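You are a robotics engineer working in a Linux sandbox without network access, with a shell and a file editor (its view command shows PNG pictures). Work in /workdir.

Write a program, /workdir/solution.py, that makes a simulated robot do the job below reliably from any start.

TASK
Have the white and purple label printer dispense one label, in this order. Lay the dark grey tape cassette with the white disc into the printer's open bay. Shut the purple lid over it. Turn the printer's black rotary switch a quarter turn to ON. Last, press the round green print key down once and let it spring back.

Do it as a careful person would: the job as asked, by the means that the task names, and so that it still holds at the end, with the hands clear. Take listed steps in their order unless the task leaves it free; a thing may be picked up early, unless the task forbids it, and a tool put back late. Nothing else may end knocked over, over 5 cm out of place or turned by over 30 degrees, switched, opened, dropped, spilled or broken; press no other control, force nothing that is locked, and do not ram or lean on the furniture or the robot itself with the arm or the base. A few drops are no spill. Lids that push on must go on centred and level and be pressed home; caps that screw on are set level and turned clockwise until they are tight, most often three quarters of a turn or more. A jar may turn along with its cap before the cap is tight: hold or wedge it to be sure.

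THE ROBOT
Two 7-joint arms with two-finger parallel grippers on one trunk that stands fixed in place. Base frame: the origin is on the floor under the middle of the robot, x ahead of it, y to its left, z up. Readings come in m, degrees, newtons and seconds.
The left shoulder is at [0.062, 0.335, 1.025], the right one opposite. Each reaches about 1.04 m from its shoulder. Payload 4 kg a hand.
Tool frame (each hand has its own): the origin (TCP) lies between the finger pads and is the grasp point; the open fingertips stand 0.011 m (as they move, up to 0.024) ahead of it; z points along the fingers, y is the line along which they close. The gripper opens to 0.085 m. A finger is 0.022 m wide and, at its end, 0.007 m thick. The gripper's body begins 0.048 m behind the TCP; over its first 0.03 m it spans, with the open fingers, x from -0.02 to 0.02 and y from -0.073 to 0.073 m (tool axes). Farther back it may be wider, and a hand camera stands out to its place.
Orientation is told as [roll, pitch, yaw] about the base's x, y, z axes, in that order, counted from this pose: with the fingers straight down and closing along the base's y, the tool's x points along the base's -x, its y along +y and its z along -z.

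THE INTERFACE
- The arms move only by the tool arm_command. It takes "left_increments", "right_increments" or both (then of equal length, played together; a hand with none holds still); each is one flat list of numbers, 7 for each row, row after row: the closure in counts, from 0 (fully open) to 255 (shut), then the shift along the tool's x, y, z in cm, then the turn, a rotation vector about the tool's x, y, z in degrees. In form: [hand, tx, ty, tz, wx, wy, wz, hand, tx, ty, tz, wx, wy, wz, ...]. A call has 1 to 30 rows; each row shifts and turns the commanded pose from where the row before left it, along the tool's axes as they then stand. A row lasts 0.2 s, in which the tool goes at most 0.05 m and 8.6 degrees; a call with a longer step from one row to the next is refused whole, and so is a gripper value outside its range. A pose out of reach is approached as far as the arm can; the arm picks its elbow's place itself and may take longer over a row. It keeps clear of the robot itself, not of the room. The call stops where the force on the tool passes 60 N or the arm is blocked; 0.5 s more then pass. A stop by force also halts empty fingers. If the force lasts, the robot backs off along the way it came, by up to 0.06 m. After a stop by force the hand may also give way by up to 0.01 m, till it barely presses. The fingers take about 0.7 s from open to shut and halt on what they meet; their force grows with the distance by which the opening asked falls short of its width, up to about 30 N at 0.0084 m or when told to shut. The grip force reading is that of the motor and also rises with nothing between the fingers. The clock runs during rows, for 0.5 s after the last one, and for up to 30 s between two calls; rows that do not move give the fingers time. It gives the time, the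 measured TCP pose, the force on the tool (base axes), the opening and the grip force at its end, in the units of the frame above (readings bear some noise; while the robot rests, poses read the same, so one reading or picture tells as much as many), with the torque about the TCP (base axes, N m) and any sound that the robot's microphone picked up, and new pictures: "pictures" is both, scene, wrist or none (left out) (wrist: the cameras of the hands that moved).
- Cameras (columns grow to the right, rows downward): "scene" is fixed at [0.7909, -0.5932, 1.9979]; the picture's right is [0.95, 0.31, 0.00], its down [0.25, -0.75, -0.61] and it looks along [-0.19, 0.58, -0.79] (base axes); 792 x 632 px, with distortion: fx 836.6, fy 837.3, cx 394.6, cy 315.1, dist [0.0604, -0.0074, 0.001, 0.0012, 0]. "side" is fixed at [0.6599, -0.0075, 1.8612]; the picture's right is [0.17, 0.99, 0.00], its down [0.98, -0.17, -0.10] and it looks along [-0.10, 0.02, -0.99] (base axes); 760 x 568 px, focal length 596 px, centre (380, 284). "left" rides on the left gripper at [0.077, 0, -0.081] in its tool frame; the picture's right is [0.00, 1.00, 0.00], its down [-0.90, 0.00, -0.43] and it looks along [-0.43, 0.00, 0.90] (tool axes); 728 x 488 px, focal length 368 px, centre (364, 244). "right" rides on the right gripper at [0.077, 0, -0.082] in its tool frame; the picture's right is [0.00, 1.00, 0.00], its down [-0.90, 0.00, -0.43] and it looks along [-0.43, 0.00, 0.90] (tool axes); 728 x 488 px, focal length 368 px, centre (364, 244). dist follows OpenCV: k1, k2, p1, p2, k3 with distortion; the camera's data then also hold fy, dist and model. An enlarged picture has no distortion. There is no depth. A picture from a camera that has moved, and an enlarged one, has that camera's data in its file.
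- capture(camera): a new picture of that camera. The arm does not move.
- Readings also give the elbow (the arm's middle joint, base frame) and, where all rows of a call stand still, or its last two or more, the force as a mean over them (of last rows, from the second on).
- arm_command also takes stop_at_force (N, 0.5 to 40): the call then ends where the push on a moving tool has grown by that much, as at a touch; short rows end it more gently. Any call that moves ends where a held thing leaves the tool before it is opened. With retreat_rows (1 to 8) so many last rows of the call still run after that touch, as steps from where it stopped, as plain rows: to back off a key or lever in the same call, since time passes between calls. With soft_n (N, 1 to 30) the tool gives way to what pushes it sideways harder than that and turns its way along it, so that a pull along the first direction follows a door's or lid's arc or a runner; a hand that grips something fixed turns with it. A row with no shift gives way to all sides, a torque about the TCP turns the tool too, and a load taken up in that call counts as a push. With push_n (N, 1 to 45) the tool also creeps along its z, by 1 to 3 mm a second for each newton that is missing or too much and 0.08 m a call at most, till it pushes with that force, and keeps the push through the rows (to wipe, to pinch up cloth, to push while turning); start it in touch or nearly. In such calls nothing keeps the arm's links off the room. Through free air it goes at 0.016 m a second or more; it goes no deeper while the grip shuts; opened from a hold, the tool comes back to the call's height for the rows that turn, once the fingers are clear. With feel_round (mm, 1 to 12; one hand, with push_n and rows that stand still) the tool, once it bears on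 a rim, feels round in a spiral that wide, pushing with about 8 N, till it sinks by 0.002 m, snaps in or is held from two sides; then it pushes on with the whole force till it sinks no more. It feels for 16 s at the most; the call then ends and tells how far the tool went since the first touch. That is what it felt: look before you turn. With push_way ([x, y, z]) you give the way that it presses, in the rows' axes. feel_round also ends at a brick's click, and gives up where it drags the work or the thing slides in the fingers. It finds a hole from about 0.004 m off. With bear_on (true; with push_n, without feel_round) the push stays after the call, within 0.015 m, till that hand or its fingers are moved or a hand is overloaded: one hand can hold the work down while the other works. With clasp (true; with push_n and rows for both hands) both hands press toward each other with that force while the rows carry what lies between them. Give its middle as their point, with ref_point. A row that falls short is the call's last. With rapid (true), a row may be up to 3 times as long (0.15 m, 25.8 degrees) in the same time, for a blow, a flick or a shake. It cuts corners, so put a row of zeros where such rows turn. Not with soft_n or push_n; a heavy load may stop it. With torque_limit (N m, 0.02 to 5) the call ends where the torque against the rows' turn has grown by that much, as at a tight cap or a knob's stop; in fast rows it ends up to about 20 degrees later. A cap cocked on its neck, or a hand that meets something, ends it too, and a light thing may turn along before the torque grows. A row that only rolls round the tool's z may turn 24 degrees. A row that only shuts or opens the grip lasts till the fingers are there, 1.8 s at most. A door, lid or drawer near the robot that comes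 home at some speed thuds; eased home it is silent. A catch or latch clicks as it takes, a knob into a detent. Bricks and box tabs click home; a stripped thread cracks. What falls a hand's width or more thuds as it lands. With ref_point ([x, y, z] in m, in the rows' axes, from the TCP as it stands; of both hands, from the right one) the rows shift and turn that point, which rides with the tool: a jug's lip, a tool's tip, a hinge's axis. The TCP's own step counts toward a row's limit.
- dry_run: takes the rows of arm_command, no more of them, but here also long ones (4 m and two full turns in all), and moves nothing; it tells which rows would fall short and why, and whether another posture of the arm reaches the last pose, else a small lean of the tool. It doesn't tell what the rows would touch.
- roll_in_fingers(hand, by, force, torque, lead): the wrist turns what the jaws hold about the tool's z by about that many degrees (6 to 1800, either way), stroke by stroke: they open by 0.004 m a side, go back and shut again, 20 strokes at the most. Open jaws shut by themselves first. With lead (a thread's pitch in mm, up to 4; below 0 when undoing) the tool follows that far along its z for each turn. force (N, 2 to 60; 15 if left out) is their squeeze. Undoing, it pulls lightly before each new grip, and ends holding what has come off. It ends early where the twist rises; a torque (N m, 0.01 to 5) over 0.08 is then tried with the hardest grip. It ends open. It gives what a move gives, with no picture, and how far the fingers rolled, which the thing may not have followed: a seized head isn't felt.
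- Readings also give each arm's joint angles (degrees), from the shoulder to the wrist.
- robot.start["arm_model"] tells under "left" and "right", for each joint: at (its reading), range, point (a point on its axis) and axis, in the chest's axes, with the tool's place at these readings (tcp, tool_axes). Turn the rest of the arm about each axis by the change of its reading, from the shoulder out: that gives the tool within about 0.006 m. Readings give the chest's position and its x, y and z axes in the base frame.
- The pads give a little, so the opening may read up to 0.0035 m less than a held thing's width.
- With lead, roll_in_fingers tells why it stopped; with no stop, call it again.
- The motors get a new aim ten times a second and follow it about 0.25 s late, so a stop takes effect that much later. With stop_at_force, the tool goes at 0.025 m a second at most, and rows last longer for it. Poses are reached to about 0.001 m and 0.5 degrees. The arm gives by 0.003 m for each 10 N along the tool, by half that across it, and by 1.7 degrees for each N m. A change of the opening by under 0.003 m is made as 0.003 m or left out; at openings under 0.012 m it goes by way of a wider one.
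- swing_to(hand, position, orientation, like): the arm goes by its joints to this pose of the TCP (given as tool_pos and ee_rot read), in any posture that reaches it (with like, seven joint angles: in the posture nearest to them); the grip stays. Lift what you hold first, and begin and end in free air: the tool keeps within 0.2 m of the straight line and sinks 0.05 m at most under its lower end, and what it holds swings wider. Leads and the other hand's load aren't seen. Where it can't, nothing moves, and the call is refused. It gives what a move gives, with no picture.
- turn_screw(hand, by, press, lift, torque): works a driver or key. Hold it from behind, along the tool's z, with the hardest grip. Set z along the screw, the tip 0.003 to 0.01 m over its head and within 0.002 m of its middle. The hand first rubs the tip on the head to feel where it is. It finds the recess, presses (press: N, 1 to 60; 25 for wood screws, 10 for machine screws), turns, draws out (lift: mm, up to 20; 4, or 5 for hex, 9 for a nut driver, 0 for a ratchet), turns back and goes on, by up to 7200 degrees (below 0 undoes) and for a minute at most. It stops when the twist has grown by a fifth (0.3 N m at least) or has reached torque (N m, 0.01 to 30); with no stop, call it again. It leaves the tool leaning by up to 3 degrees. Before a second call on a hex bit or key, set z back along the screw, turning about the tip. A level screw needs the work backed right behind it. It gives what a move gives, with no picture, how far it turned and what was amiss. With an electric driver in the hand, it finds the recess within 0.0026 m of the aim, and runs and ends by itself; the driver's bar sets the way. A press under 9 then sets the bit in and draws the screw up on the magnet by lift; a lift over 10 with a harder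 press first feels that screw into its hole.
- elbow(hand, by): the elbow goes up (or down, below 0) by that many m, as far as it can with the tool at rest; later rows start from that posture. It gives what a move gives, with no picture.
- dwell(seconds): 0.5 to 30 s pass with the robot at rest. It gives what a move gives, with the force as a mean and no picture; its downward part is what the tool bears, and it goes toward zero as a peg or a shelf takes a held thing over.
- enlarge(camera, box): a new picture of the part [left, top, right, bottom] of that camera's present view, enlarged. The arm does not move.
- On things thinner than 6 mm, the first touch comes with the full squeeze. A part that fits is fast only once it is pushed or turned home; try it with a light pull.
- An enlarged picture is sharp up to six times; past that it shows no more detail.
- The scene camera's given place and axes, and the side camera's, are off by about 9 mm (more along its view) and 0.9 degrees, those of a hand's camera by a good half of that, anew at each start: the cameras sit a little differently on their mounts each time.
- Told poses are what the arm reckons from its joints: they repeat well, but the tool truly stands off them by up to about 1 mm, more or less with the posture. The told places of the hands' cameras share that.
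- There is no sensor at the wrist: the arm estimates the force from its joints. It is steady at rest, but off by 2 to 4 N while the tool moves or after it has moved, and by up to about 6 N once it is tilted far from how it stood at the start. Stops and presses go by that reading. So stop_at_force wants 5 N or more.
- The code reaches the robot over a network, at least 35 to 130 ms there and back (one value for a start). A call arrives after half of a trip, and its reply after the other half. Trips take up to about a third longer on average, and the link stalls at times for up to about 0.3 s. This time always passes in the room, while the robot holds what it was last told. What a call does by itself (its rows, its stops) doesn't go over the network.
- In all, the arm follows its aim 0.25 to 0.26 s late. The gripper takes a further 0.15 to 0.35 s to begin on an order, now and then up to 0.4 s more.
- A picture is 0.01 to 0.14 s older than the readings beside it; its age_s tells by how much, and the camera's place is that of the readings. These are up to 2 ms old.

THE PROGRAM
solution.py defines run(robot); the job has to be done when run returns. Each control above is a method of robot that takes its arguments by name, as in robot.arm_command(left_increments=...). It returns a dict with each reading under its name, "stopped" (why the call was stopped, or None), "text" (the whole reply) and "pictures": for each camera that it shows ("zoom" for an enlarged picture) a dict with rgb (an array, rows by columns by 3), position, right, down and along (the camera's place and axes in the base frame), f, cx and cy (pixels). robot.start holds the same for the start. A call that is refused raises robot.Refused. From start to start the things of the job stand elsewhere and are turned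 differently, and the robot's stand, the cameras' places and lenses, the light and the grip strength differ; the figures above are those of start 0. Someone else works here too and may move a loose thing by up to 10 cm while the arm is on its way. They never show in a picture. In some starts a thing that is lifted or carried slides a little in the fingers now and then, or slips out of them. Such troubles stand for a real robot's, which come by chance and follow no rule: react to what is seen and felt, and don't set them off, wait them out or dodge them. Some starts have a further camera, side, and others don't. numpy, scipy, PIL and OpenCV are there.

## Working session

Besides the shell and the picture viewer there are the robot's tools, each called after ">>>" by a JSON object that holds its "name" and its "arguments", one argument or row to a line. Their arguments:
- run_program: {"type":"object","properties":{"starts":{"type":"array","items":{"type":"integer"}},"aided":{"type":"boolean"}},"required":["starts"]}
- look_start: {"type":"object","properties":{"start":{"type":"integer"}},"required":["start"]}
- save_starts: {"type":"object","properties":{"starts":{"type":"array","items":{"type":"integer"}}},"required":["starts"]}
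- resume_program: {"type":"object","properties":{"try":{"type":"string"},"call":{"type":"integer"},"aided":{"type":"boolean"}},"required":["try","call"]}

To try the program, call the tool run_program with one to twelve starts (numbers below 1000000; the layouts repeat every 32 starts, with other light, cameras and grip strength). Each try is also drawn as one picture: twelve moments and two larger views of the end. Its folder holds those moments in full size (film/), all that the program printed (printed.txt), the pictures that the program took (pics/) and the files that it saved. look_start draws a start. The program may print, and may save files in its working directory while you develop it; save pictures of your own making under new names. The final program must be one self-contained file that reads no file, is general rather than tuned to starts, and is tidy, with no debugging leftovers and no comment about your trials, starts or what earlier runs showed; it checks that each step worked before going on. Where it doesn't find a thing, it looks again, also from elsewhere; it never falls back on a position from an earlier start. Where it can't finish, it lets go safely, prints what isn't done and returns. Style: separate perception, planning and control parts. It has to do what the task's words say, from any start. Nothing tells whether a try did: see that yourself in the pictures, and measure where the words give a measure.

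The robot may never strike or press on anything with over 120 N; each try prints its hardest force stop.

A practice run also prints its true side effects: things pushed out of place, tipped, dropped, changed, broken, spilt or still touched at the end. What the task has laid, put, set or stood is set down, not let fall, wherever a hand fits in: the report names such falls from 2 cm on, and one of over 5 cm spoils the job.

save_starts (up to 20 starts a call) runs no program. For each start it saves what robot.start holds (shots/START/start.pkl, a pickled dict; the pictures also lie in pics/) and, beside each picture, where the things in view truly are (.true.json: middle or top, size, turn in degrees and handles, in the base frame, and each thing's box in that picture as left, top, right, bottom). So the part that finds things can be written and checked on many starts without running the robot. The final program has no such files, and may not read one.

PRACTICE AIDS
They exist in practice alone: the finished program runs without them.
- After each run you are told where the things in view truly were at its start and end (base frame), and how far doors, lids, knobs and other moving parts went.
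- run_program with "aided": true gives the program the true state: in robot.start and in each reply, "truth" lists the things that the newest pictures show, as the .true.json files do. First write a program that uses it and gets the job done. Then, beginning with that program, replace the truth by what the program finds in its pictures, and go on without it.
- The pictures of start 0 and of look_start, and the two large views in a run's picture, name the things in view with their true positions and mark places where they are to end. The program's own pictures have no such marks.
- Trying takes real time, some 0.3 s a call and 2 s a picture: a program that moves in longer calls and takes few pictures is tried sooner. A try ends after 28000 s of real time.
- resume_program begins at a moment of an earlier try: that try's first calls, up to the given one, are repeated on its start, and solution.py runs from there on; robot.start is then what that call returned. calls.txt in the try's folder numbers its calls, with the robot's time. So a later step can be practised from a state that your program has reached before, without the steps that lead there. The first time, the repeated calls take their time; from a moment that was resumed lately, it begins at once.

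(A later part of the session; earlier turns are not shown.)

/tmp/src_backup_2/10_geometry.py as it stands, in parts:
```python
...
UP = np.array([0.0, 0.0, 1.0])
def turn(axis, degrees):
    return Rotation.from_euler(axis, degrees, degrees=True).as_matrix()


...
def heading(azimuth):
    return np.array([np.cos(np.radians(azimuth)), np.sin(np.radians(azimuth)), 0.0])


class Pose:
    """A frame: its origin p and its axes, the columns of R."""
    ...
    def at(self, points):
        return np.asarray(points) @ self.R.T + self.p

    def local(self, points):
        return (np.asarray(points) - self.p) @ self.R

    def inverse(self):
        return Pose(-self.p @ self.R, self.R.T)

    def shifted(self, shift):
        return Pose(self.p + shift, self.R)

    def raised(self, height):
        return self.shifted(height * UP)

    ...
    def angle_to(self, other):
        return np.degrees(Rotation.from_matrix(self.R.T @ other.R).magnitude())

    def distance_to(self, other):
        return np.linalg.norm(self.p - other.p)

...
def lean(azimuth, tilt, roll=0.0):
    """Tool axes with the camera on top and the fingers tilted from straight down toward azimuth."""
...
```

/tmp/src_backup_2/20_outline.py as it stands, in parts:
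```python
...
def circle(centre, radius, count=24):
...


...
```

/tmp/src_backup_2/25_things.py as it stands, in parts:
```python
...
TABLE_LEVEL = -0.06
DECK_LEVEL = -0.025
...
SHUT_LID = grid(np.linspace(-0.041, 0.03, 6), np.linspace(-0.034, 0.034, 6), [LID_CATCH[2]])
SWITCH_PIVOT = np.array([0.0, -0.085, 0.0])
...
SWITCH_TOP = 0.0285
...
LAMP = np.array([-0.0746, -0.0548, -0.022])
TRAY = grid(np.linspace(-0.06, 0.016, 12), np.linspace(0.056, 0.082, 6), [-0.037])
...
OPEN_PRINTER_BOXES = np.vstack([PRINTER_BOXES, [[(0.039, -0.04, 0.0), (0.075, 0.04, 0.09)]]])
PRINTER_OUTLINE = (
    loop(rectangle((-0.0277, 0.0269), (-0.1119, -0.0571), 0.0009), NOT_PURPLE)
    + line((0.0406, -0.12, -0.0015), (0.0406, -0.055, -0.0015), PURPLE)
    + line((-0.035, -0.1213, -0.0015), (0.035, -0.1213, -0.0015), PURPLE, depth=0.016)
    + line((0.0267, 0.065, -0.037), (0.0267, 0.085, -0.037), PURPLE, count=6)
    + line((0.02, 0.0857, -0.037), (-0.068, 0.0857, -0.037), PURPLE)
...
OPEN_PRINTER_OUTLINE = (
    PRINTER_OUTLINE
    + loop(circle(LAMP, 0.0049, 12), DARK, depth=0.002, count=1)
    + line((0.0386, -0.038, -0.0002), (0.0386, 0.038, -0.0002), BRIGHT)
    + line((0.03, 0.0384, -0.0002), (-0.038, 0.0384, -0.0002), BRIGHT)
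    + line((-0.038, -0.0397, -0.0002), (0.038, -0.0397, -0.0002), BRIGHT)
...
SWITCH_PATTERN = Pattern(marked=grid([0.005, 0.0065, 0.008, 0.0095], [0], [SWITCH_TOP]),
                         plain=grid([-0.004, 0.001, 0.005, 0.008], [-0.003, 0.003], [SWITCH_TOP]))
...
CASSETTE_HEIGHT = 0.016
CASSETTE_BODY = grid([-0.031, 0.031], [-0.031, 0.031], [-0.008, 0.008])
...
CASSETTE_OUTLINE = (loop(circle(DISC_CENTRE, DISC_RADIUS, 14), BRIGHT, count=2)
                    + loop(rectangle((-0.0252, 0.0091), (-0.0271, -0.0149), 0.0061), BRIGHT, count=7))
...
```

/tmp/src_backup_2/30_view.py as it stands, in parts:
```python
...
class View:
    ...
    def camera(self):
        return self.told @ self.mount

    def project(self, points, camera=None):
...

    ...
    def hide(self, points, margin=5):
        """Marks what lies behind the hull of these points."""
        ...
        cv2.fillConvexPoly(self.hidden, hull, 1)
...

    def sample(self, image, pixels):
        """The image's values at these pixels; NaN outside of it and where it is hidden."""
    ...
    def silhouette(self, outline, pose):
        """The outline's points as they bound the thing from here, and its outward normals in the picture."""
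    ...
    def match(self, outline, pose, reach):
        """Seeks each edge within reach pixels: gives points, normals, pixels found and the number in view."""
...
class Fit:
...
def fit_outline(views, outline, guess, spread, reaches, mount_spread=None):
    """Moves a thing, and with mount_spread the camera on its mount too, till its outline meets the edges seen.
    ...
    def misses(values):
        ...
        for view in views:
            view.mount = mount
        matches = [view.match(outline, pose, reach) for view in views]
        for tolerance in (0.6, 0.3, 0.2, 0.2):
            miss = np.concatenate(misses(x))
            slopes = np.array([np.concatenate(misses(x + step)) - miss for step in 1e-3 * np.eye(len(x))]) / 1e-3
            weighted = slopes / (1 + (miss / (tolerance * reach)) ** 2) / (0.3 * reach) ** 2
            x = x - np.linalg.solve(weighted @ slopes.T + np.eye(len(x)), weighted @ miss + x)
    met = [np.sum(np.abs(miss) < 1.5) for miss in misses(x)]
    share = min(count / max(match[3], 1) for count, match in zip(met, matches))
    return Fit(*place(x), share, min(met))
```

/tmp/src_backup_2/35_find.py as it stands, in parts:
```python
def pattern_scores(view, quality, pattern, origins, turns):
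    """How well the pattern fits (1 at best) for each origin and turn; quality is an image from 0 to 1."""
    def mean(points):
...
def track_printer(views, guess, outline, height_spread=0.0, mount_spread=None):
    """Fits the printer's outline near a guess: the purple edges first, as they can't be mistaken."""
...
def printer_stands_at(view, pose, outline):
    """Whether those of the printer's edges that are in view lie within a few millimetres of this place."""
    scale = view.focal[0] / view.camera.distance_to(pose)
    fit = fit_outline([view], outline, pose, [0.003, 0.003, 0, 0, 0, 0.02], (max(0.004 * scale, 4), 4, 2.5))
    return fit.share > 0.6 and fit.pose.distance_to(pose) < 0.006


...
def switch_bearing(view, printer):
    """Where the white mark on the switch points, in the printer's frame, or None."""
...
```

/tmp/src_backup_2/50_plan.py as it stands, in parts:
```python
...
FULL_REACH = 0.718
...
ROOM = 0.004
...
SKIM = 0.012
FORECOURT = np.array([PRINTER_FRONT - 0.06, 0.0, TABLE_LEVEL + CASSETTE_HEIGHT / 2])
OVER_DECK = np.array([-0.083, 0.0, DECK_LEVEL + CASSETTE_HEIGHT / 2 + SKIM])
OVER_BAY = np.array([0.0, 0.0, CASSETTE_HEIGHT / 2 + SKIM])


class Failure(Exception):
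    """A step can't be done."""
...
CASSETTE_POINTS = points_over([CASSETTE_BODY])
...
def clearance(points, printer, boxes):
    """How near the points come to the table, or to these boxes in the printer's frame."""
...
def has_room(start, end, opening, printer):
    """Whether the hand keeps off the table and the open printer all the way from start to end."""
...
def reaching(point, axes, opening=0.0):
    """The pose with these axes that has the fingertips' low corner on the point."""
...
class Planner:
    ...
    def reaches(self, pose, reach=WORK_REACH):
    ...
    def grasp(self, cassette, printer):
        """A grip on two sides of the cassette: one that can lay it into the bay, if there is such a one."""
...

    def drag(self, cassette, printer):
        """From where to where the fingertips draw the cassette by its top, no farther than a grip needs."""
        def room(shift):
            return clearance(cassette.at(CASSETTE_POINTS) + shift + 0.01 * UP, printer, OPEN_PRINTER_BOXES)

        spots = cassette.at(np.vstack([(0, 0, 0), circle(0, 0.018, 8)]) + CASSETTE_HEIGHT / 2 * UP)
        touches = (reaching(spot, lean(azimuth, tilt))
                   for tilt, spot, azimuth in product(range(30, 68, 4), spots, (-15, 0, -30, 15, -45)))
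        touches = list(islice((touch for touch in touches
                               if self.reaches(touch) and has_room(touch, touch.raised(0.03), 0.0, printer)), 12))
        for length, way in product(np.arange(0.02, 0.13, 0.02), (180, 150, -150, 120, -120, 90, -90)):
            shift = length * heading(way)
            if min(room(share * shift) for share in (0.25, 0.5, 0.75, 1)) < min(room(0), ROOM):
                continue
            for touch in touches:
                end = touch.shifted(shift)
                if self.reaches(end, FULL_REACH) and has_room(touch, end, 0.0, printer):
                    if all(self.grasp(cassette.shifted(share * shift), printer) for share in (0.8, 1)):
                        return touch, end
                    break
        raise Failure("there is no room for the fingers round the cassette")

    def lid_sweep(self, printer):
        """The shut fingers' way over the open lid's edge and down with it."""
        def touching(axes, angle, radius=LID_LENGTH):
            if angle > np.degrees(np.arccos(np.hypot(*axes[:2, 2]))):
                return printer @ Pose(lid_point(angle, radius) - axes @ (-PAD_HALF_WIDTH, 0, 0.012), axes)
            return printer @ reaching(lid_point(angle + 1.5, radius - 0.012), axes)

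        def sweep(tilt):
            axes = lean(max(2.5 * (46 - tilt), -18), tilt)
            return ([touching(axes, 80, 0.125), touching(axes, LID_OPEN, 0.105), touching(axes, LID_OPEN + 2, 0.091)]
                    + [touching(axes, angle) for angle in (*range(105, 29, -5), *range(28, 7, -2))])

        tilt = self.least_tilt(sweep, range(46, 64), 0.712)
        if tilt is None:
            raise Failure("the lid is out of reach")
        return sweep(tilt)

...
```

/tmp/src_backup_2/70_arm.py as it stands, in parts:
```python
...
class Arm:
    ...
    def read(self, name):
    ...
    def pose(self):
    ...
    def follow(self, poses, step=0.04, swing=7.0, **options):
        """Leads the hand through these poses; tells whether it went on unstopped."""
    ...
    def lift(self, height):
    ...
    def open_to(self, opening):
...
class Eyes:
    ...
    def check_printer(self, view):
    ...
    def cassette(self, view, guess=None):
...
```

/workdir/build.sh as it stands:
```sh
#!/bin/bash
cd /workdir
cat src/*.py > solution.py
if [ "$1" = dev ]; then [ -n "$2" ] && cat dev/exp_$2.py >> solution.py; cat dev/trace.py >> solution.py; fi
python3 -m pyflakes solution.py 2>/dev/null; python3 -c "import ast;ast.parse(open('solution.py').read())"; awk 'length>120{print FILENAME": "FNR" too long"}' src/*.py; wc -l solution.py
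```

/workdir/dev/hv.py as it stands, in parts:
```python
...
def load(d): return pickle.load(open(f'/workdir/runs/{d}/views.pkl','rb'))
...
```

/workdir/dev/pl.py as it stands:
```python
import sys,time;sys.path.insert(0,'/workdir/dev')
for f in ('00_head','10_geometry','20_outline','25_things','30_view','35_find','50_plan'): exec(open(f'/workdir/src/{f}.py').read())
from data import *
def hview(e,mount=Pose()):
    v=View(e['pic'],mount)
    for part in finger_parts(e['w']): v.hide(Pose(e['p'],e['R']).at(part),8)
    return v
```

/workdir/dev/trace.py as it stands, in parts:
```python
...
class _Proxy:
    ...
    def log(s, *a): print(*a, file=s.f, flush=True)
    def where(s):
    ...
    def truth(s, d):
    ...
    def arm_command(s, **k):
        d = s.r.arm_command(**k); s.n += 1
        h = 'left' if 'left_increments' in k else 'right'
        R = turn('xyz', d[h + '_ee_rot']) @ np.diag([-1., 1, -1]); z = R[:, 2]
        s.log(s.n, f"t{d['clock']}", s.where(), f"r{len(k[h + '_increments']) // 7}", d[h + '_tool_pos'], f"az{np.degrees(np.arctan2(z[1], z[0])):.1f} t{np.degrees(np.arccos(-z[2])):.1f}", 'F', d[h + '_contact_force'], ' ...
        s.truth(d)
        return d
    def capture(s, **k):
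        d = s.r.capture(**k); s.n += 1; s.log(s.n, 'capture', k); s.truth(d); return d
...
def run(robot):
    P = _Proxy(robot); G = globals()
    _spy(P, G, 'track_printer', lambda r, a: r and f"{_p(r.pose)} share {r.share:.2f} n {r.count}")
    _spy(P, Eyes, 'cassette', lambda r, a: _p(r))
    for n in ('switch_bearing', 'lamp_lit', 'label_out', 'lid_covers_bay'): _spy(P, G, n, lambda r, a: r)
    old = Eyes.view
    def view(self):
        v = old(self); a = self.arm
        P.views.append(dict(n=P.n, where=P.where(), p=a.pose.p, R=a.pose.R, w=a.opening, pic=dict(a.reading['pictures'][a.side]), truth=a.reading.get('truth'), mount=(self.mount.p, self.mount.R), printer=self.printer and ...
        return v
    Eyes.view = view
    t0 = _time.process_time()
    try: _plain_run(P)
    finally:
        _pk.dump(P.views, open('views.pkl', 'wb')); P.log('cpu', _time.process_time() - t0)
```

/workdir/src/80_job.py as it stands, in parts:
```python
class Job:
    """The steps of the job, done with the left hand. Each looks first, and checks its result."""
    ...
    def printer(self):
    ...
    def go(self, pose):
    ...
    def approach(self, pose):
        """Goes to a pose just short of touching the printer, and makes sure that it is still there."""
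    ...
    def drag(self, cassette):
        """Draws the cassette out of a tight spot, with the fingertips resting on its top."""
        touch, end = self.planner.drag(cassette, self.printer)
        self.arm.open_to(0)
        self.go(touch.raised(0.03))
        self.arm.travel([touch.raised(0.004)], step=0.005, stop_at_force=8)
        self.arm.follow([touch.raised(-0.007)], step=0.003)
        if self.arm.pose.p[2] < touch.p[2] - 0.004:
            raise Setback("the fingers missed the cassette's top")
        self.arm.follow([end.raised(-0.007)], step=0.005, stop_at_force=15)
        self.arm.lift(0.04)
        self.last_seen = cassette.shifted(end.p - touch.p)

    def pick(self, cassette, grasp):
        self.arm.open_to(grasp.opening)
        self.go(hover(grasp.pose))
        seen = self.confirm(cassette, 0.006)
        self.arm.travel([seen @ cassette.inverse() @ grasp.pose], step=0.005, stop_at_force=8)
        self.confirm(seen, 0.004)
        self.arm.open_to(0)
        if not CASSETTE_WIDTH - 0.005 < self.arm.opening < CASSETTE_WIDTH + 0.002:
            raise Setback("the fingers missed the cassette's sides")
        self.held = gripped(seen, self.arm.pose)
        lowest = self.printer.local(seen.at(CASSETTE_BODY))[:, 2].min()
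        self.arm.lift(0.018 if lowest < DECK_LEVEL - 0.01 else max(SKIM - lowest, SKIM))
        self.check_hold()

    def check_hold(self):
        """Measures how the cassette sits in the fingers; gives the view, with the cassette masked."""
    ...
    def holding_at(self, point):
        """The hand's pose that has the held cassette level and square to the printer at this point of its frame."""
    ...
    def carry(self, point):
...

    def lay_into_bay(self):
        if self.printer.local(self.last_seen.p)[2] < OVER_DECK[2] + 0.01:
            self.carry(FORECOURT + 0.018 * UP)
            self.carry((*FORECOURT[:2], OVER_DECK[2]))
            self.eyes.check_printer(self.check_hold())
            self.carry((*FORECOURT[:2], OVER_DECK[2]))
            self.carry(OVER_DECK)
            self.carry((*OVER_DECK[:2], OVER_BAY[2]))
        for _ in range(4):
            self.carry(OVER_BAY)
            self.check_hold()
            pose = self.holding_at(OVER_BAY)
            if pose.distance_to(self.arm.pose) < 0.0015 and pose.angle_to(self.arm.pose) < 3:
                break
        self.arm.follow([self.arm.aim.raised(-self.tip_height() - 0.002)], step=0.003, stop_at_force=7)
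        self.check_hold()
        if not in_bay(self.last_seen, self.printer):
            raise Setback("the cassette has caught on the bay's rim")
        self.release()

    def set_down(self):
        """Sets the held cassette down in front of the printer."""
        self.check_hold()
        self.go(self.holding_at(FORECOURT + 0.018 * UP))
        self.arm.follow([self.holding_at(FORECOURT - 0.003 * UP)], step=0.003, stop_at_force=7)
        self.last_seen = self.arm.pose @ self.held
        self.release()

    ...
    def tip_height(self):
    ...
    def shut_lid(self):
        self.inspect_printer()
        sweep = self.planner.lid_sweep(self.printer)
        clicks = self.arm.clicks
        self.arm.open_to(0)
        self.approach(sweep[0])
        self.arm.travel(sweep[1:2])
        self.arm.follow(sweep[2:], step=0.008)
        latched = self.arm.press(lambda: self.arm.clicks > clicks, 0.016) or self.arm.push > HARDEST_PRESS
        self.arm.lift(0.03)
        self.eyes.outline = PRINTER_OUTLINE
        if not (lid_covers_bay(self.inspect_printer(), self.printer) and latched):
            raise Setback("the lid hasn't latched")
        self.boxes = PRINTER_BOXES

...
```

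```bash
cd /workdir && cat > dev/marg.py <<'E'
from hv import *
import glob,re
for d in sorted(sum((glob.glob(f'/workdir/runs/{a}_*') for a in sys.argv[1:]),[])):
    d=d.split('/')[-1];V=load(d);o=dict(cas=[],sw=[],lamp=[],lab=[],lid=[],stand=[],yaw=[],flat=[])
    for e in V:
        w=e['where'];T={t['name']:t for t in e['truth'] or []}
        if not e['printer'] or w.startswith('survey'):continue
        v=hview(e,Pose(*e['mount']));P=Pose(*e['printer']);out=OPEN_PRINTER_OUTLINE if w.startswith('load') else PRINTER_OUTLINE
        c=T.get('tape cassette')
        if c and w.startswith('load') and ('inspect' not in w or 'seat' in w) and 'approach' not in w:
            g=Pose(c['centre'],turn('z',c['yaw']));scale = v.focal[0] / v.camera.distance_to(g)
            f=fit_outline([v],CASSETTE_OUTLINE,g,[0.01,0.01,0.01,0.15,0.15,0.1],np.maximum(scale*np.array([0.005,0.002,0.001,0.0]),2.5));o['cas'].append((round(f.share,2),int(f.count)))
            if 'seat' in w:o['flat'].append(round(1e3*track_printer([v],P,out).pose.local(f.pose.at(CASSETTE_BODY))[:,2].max(),1))
        if 'approach' in w:
            if w.startswith('shut'):out=OPEN_PRINTER_OUTLINE
            scale=v.focal[0]/v.camera.distance_to(P);f=fit_outline([v],out,P,[0.003,0.003,0,0,0,0.02],(max(0.004*scale,4),4,2.5));o['stand'].append((f.share,1e3*f.pose.distance_to(P)))
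        if 'inspect' in w and w.startswith(('turn','print')):
            P=track_printer([v],P,out).pose
            ring=v.sample(v.grey,v.project(P.at(SWITCH_PIVOT+circle((0,0,SWITCH_TOP),0.007,60))));wh=np.clip(v.grey/np.nanmax(ring,initial=.02),0,1)
            o['sw'].append(pattern_scores(v,wh,SWITCH_PATTERN,P.at([SWITCH_PIVOT]),P.R@turn('z',np.arange(-60.,61)[:,None]))[0].max())
            l,k=(np.mean(v.sample(v.grey,v.project(P.at(p)))) for p in (circle(LAMP,.002,4),circle(LAMP,.011,8)));o['lamp'].append(l/k)
            pu,gr=(v.sample(im,v.project(P.at(TRAY))) for im in (v.purpleness,v.grey));bare=np.median(gr[pu>.5]);o['lab'].append(np.mean((pu<.3)&(gr>2*bare)))
            o['lid'].append(np.mean(v.sample(v.purpleness,v.project(P.at(SHUT_LID)))>.5))
            if w.startswith('turn'):o['yaw'].append((round(P.yaw,1),int(switch_bearing(v,P))))
    print(d[4:],f"cas {min(c[0] for c in o['cas'])}/{min(c[1] for c in o['cas'])} flat {o['flat'][-1]} stand {min(s[0] for s in o['stand']):.2f}/{max(s[1] for s in o['stand']):.1f} sw {min(o['sw']):.2f} lamp {o['lamp'][0]:.2f}>{o['lamp'][-1]:.2f} label {o['lab'][-2]:.2f}>{o['lab'][-1]:.2f} lid {min(o['lid']):.2f}",' '.join(f'{a}/{b}' for a,b in o['yaw']))
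E
cd dev && python3 marg.py 019
```

```text
start32 cas 1.0/56 flat -4.5 stand 0.87/1.9 sw 0.82 lamp 0.10>1.50 label 0.00>0.31 lid 1.00 0.1/47 -0.3/-12 -1.9/-44
start33 cas 1.0/56 flat -4.6 stand 0.90/1.3 sw 0.85 lamp 0.08>2.37 label 0.00>0.22 lid 1.00 -0.1/46 -0.7/-13 -2.8/-45
start34 cas 1.0/53 flat -4.0 stand 0.92/1.7 sw 0.82 lamp 0.10>1.54 label 0.00>0.32 lid 1.00 -0.1/46 -0.1/-21 -1.4/-44
start35 cas 1.0/53 flat -4.3 stand 0.89/1.6 sw 0.81 lamp 0.10>1.95 label 0.00>0.29 lid 1.00 -0.1/47 -0.5/-13 -2.6/-45
start36 cas 1.0/53 flat -4.6 stand 0.83/1.7 sw 0.81 lamp 0.10>1.25 label 0.00>0.29 lid 1.00 -0.2/47 -1.2/-12 -3.0/-44
start37 cas 1.0/55 flat -4.7 stand 0.94/2.3 sw 0.85 lamp 0.09>1.54 label 0.00>0.29 lid 1.00 -0.5/47 -1.2/-14 -3.2/-44
start38 cas 1.0/54 flat -4.6 stand 0.83/2.5 sw 0.82 lamp 0.11>1.92 label 0.00>0.31 lid 1.00 0.2/45 -0.1/-14 -2.2/-44
start39 cas 1.0/56 flat -4.9 stand 0.95/2.0 sw 0.86 lamp 0.09>1.60 label 0.00>0.29 lid 1.00 0.1/46 0.1/-21 -1.3/-44
start40 cas 1.0/56 flat -4.0 stand 0.89/1.6 sw 0.87 lamp 0.09>1.89 label 0.00>0.31 lid 1.00 0.1/47 -0.5/-12 -2.0/-44
start41 cas 1.0/56 flat -4.1 stand 0.85/2.3 sw 0.90 lamp 0.10>1.49 label 0.00>0.31 lid 1.00 0.4/45 -0.2/-19 -1.8/-44
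start47 cas 1.0/56 flat -5.1 stand 0.67/2.0 sw 0.86 lamp 0.08>2.08 label 0.00>0.29 lid 1.00 -0.1/47 -0.3/-13 -2.2/-45
start50 cas 1.0/56 flat -3.9 stand 0.80/2.3 sw 0.82 lamp 0.10>1.63 label 0.00>0.31 lid 1.00 0.7/45 0.2/-12 -0.8/-44
```

```bash
cd /workdir/dev && cat > t8.py <<'E'
from hv import *
ims=[]
for d in ('019_start47','019_start50'):
  best=None
  for e in load(d):
    w=e['where']
    if 'approach' in w:
        v=hview(e,Pose(*e['mount']));P=Pose(*e['printer']);out=OPEN_PRINTER_OUTLINE if w.startswith(('load','shut')) else PRINTER_OUTLINE
        scale=v.focal[0]/v.camera.distance_to(P);f=fit_outline([v],out,P,[0.003,0.003,0,0,0,0.02],(max(0.004*scale,4),4,2.5));print(d,w,round(f.share,2),f.count)
        if best is None or f.share<best[0].share:best=(f,e,v,out)
  f,e,v,out=best;im=np.ascontiguousarray(e['pic']['rgb'][...,::-1]).copy()
  pts,_=v.silhouette(out,f.pose)
  for q in v.project(f.pose.at(pts)): cv2.circle(im,tuple(np.clip(q,-999,999).astype(int)),2,(0,0,255),-1)
  p,n,px,_=v.match(out,f.pose,2.5);miss=np.abs(np.sum((v.project(f.pose.at(p))-px)*n,axis=1))
  for q in v.project(f.pose.at(p[miss<1.5])): cv2.circle(im,tuple(q.astype(int)),2,(0,255,0),-1)
  ims.append(im)
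cv2.imwrite('/workdir/v/stand.png',np.hstack(ims))
E
python3 t8.py
```

```text
019_start47 load_cassette/seat/press_on/approach 0.93 114
019_start47 shut_lid/approach 1.0 16
019_start47 turn_switch/approach 0.84 75
019_start47 turn_switch/approach 0.92 93
019_start47 print_label/press_on/approach 0.67 56
019_start50 load_cassette/seat/press_on/approach 0.91 130
019_start50 shut_lid/approach 0.96 44
019_start50 turn_switch/approach 0.8 67
019_start50 turn_switch/approach 0.92 89
019_start50 print_label/press_on/approach 0.99 83
```

View /workdir/v/stand.png

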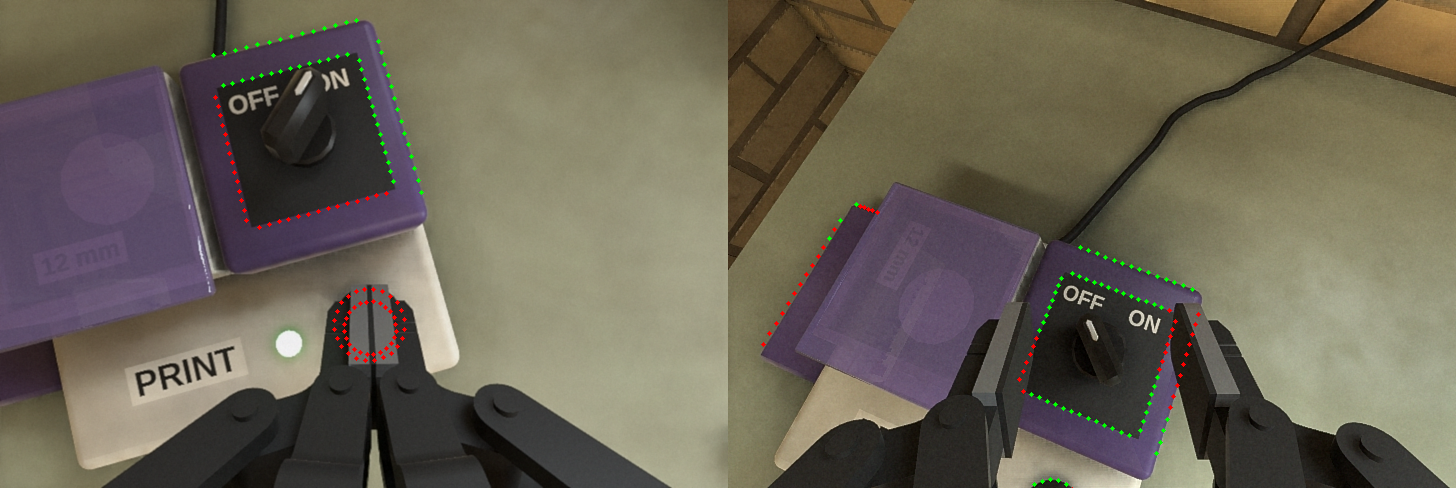

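```bash
cd /workdir && python3 - <<'E'
p='src/30_view.py';s=open(p).read()
s=s.replace("met = [np.sum(np.abs(miss) < 1.5) for miss in misses(x)]","met = [np.sum(np.abs(miss) < 0.6 * reaches[-1]) for miss in misses(x)]");open(p,'w').write(s)
p='src/35_find.py';s=open(p).read()
s=s.replace('''    fit = fit_outline([view], outline, pose, [0.003, 0.003, 0, 0, 0, 0.02], (max(0.004 * scale, 4), 4, 2.5))
    return fit.share > 0.6 and''','''    reaches = np.maximum(scale * np.array([0.004, 0.002]), 4)
    fit = fit_outline([view], outline, pose, [0.003, 0.003, 0.001, 0, 0, 0.02], reaches)
    return fit.share > 0.6 and''');open(p,'w').write(s)
p='src/80_job.py';s=open(p).read()
s=s.replace('''        self.arm.open_to(0)
        self.approach(sweep[0])
''','''        self.approach(sweep[0])
        self.arm.open_to(0)
''');open(p,'w').write(s)
p='dev/trace.py';s=open(p).read()
s=s.replace("""'el', np.round(d[h + '_elbow'], 2).tolist(), d['stopped']""","""'el', np.round(d[h + '_elbow'], 2).tolist(), d['stopped']""").replace("""        s.truth(d)
        return d
    def capture""","""        if 'turn_switch' in s.where() and 'look' not in s.where(): s.log('      torque', d[h + '_torque'])
        s.truth(d)
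        return d
    def capture""").replace("for n in ('switch_bearing',","for n in ('printer_stands_at', 'switch_bearing',");open(p,'w').write(s)
E
cat > dev/t7.py <<'E'
from hv import *
import glob
from collections import defaultdict
R=defaultdict(list)
for d in sorted(sum((glob.glob(f'/workdir/runs/{a}_*') for a in sys.argv[1:]),[])):
    d=d.split('/')[-1];first=True
    for e in load(d):
        w=e['where']
        if 'approach' in w or ('lay_into' in w and first):
            o=OPEN_PRINTER_OUTLINE if w.startswith(('load','shut')) else PRINTER_OUTLINE
            v=hview(e,Pose(*e['mount']));P=Pose(*e['printer']);k=w[:4]
            if 'lay_into' in w:
                first=False;k='fore';T=[t for t in e['truth'] if t['name']=='tape cassette'][0];v.hide(Pose(T['centre'],turn('z',T['yaw'])).at(CASSETTE_BODY))
            scale=v.focal[0]/v.camera.distance_to(P)
            f=fit_outline([v],o,P,[0.003,0.003,0.001,0,0,0.02],np.maximum(scale*np.array([0.004,0.002]),4))
            R[k].append([f.share,f.count,1e3*f.pose.distance_to(P)]+[np.mean([printer_stands_at(v,P.shifted(r*heading(a)),o) for a in range(0,360,45)]) for r in (.012,.025,.05,.1)])
for k,a in R.items():a=np.array(a);print(k,len(a),'share',np.sort(a[:,0])[:3].round(2),'count',a[:,1].min(),'shift',a[:,2].max().round(1),'missed moves',a[:,3:].mean(0).round(2))
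E
cd dev; python3 t7.py 019 015
```

```text
fore 15 share [0.87 0.9  0.9 ] count 61.0 shift 2.0 missed moves [0.   0.   0.   0.01]
load 15 share [0.92 0.94 0.95] count 109.0 shift 2.1 missed moves [0. 0. 0. 0.]
shut 17 share [0.92 0.96 0.97] count 16.0 shift 2.9 missed moves [0.11 0.09 0.01 0.  ]
turn 28 share [0.92 0.93 0.94] count 56.0 shift 2.4 missed moves [0.03 0.   0.   0.  ]
prin 14 share [0.98 1.   1.  ] count 84.0 shift 1.8 missed moves [0. 0. 0. 0.]
```

```bash
cd /workdir && python3 - <<'E'
p='src/50_plan.py';s=open(p).read()
s=s.replace('''OVER_DECK = np.array([-0.083, 0.0, DECK_LEVEL + CASSETTE_HEIGHT / 2 + SKIM])
OVER_BAY = np.array([0.0, 0.0, CASSETTE_HEIGHT / 2 + SKIM])
''','''OVER_FORECOURT = FORECOURT + 1.5 * SKIM * UP
BEFORE_DECK = FORECOURT + (DECK_LEVEL - TABLE_LEVEL + SKIM) * UP
OVER_DECK = np.array([-0.083, 0.0, BEFORE_DECK[2]])
BEFORE_BAY = OVER_DECK - DECK_LEVEL * UP
OVER_BAY = np.array([0.0, 0.0, BEFORE_BAY[2]])
''')
old=s[s.index('    def drag(self, cassette, printer):'):s.index('    def lid_sweep(self, printer):')]
new='''    def freeing_shifts(self, cassette, printer):
        """Shifts that drop the cassette off the rim into the bay or make room for a grip, the shortest first."""
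        def room(shift):
            return clearance(cassette.at(CASSETTE_POINTS) + shift + 0.01 * UP, printer, OPEN_PRINTER_BOXES)

        if np.abs(printer.local(cassette.p)[:2]).max() < 0.025:
            yield (printer.p - cassette.p + 0.012 * cassette.R[:, 2]) * (1, 1, 0)
            return
        for length, way in product(np.arange(0.02, 0.13, 0.02), (180, 150, -150, 120, -120, 90, -90)):
            shift = length * heading(way)
            if (all(room(share * shift) >= min(room(0), ROOM) for share in (0.25, 0.5, 0.75, 1))
                    and all(self.grasp(cassette.shifted(share * shift), printer) for share in (0.8, 1))):
                yield shift

    def drag(self, cassette, printer):
        """From where to where the shut fingertips draw the cassette by its top."""
        spots = cassette.at(np.vstack([(0, 0, 0), circle(0, 0.018, 8)]) + CASSETTE_HEIGHT / 2 * UP)
        touches = (reaching(spot, lean(azimuth, tilt))
                   for tilt, spot, azimuth in product(range(30, 68, 4), spots, (-15, 0, -30, 15, -45)))
        touches = list(islice((touch for touch in touches
                               if self.reaches(touch) and has_room(touch, touch.raised(0.03), 0.0, printer)), 12))
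        for shift in self.freeing_shifts(cassette, printer):
            for touch in touches:
                end = touch.shifted(shift)
                if self.reaches(end, FULL_REACH) and has_room(touch, end, 0.0, printer):
                    return touch, end
        raise Failure("there is no room for the fingers round the cassette")

'''
s=s.replace(old,new);open(p,'w').write(s)

p='src/80_job.py';s=open(p).read()
old=s[s.index('    def lay_into_bay(self):'):s.index('        self.arm.follow([self.arm.aim.raised(-self.tip_height()')]
new='''    def hold_at(self, point):
        """Carries the cassette to the point till a view shows it there, and gives that view."""
        for _ in range(4):
            self.carry(point)
            view = self.check_hold()
            pose = self.holding_at(point)
            if pose.distance_to(self.arm.pose) < 0.0015 and pose.angle_to(self.arm.pose) < 3:
                break
        return view

    def lay_into_bay(self):
        if self.printer.local(self.last_seen.p)[2] < BEFORE_DECK[2] + SKIM:
            self.carry(OVER_FORECOURT)
            self.eyes.check_printer(self.hold_at(BEFORE_DECK))
            self.carry(OVER_DECK)
            self.carry(BEFORE_BAY)
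        self.hold_at(OVER_BAY)
'''
s=s.replace(old,new)
s=s.replace("self.go(self.holding_at(FORECOURT + 0.018 * UP))","self.go(self.holding_at(OVER_FORECOURT))")
s=s.replace("self.arm.lift(0.018 if lowest","self.arm.lift(1.5 * SKIM if lowest")
open(p,'w').write(s)
E
cat > dev/exp_drop.py <<'E'


# ---- development: lets the cassette fall on the way
_SPOTS = {836.6: (0, 0.007, 0), 819.9: (0, -0.007, 0), 769.0: (0.005, 0.006, 4), 728.8: (-0.006, -0.009, -5), 734.9: (0, 0, 12), 772.8: (-0.02, 0.012, 0)}
_plain_lay = Job.lay_into_bay
def _lay(self):
    if not getattr(self, 'dropped', 0):
        self.dropped = 1
        x, y, a = _SPOTS[round(self.arm.robot.start['pictures']['scene']['f'], 1)]
        print('dropping at', x, y, a)
        self.carry(OVER_FORECOURT); self.carry((FORECOURT[0], 0, .02)); self.carry(OVER_BAY)
        self.go(self.printer @ Pose((x, y, .02), turn('z', a)) @ self.held.inverse())
        self.arm.open_to(0.072); self.arm.follow([self.arm.aim] * 3); self.arm.lift(.02); self.arm.open_to(0)
        self.check_hold()
    return _plain_lay(self)
Job.lay_into_bay = _lay
def _stop(self): raise Failure('test over')
Job.shut_lid = _stop
_plain_attempt = Job.attempt
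Job.attempt = lambda self, step, tries: _plain_attempt(self, step, min(tries, 5))
E
./build.sh dev drop; cd dev; OMP_NUM_THREADS=1 python3 t6.py 300
```

```text
1265 solution.py
('front', 0.01, False) {'g': 14}
('front', 0.01, True) {'g': 21}
('front', 0.06, False) {'g': 19}
('front', 0.06, True) {'g': 19}
('front', 0.11, False) {'g': 16}
('front', 0.11, True) {'g': 36}
('right', 0.06, False) {'g': 5, 'dg': 11, 's': 1, 'ds': 1}
('right', 0.06, True) {'g': 13, 'dg': 6, 'X': 1}
('right', 0.11, False) {'s': 2, 'dg': 16, 'g': 12}
('right', 0.11, True) {'g': 24, 'dg': 4}
lengths [(0.0, 183), (0.02, 26), (0.04, 7), (0.06, 3), (0.08, 1), (0.12, 1)] time 1.2
('X', [257, [0.88, 0.06], [0.036, -0.207], 31], 0.0, 0.0, 0.6)
```

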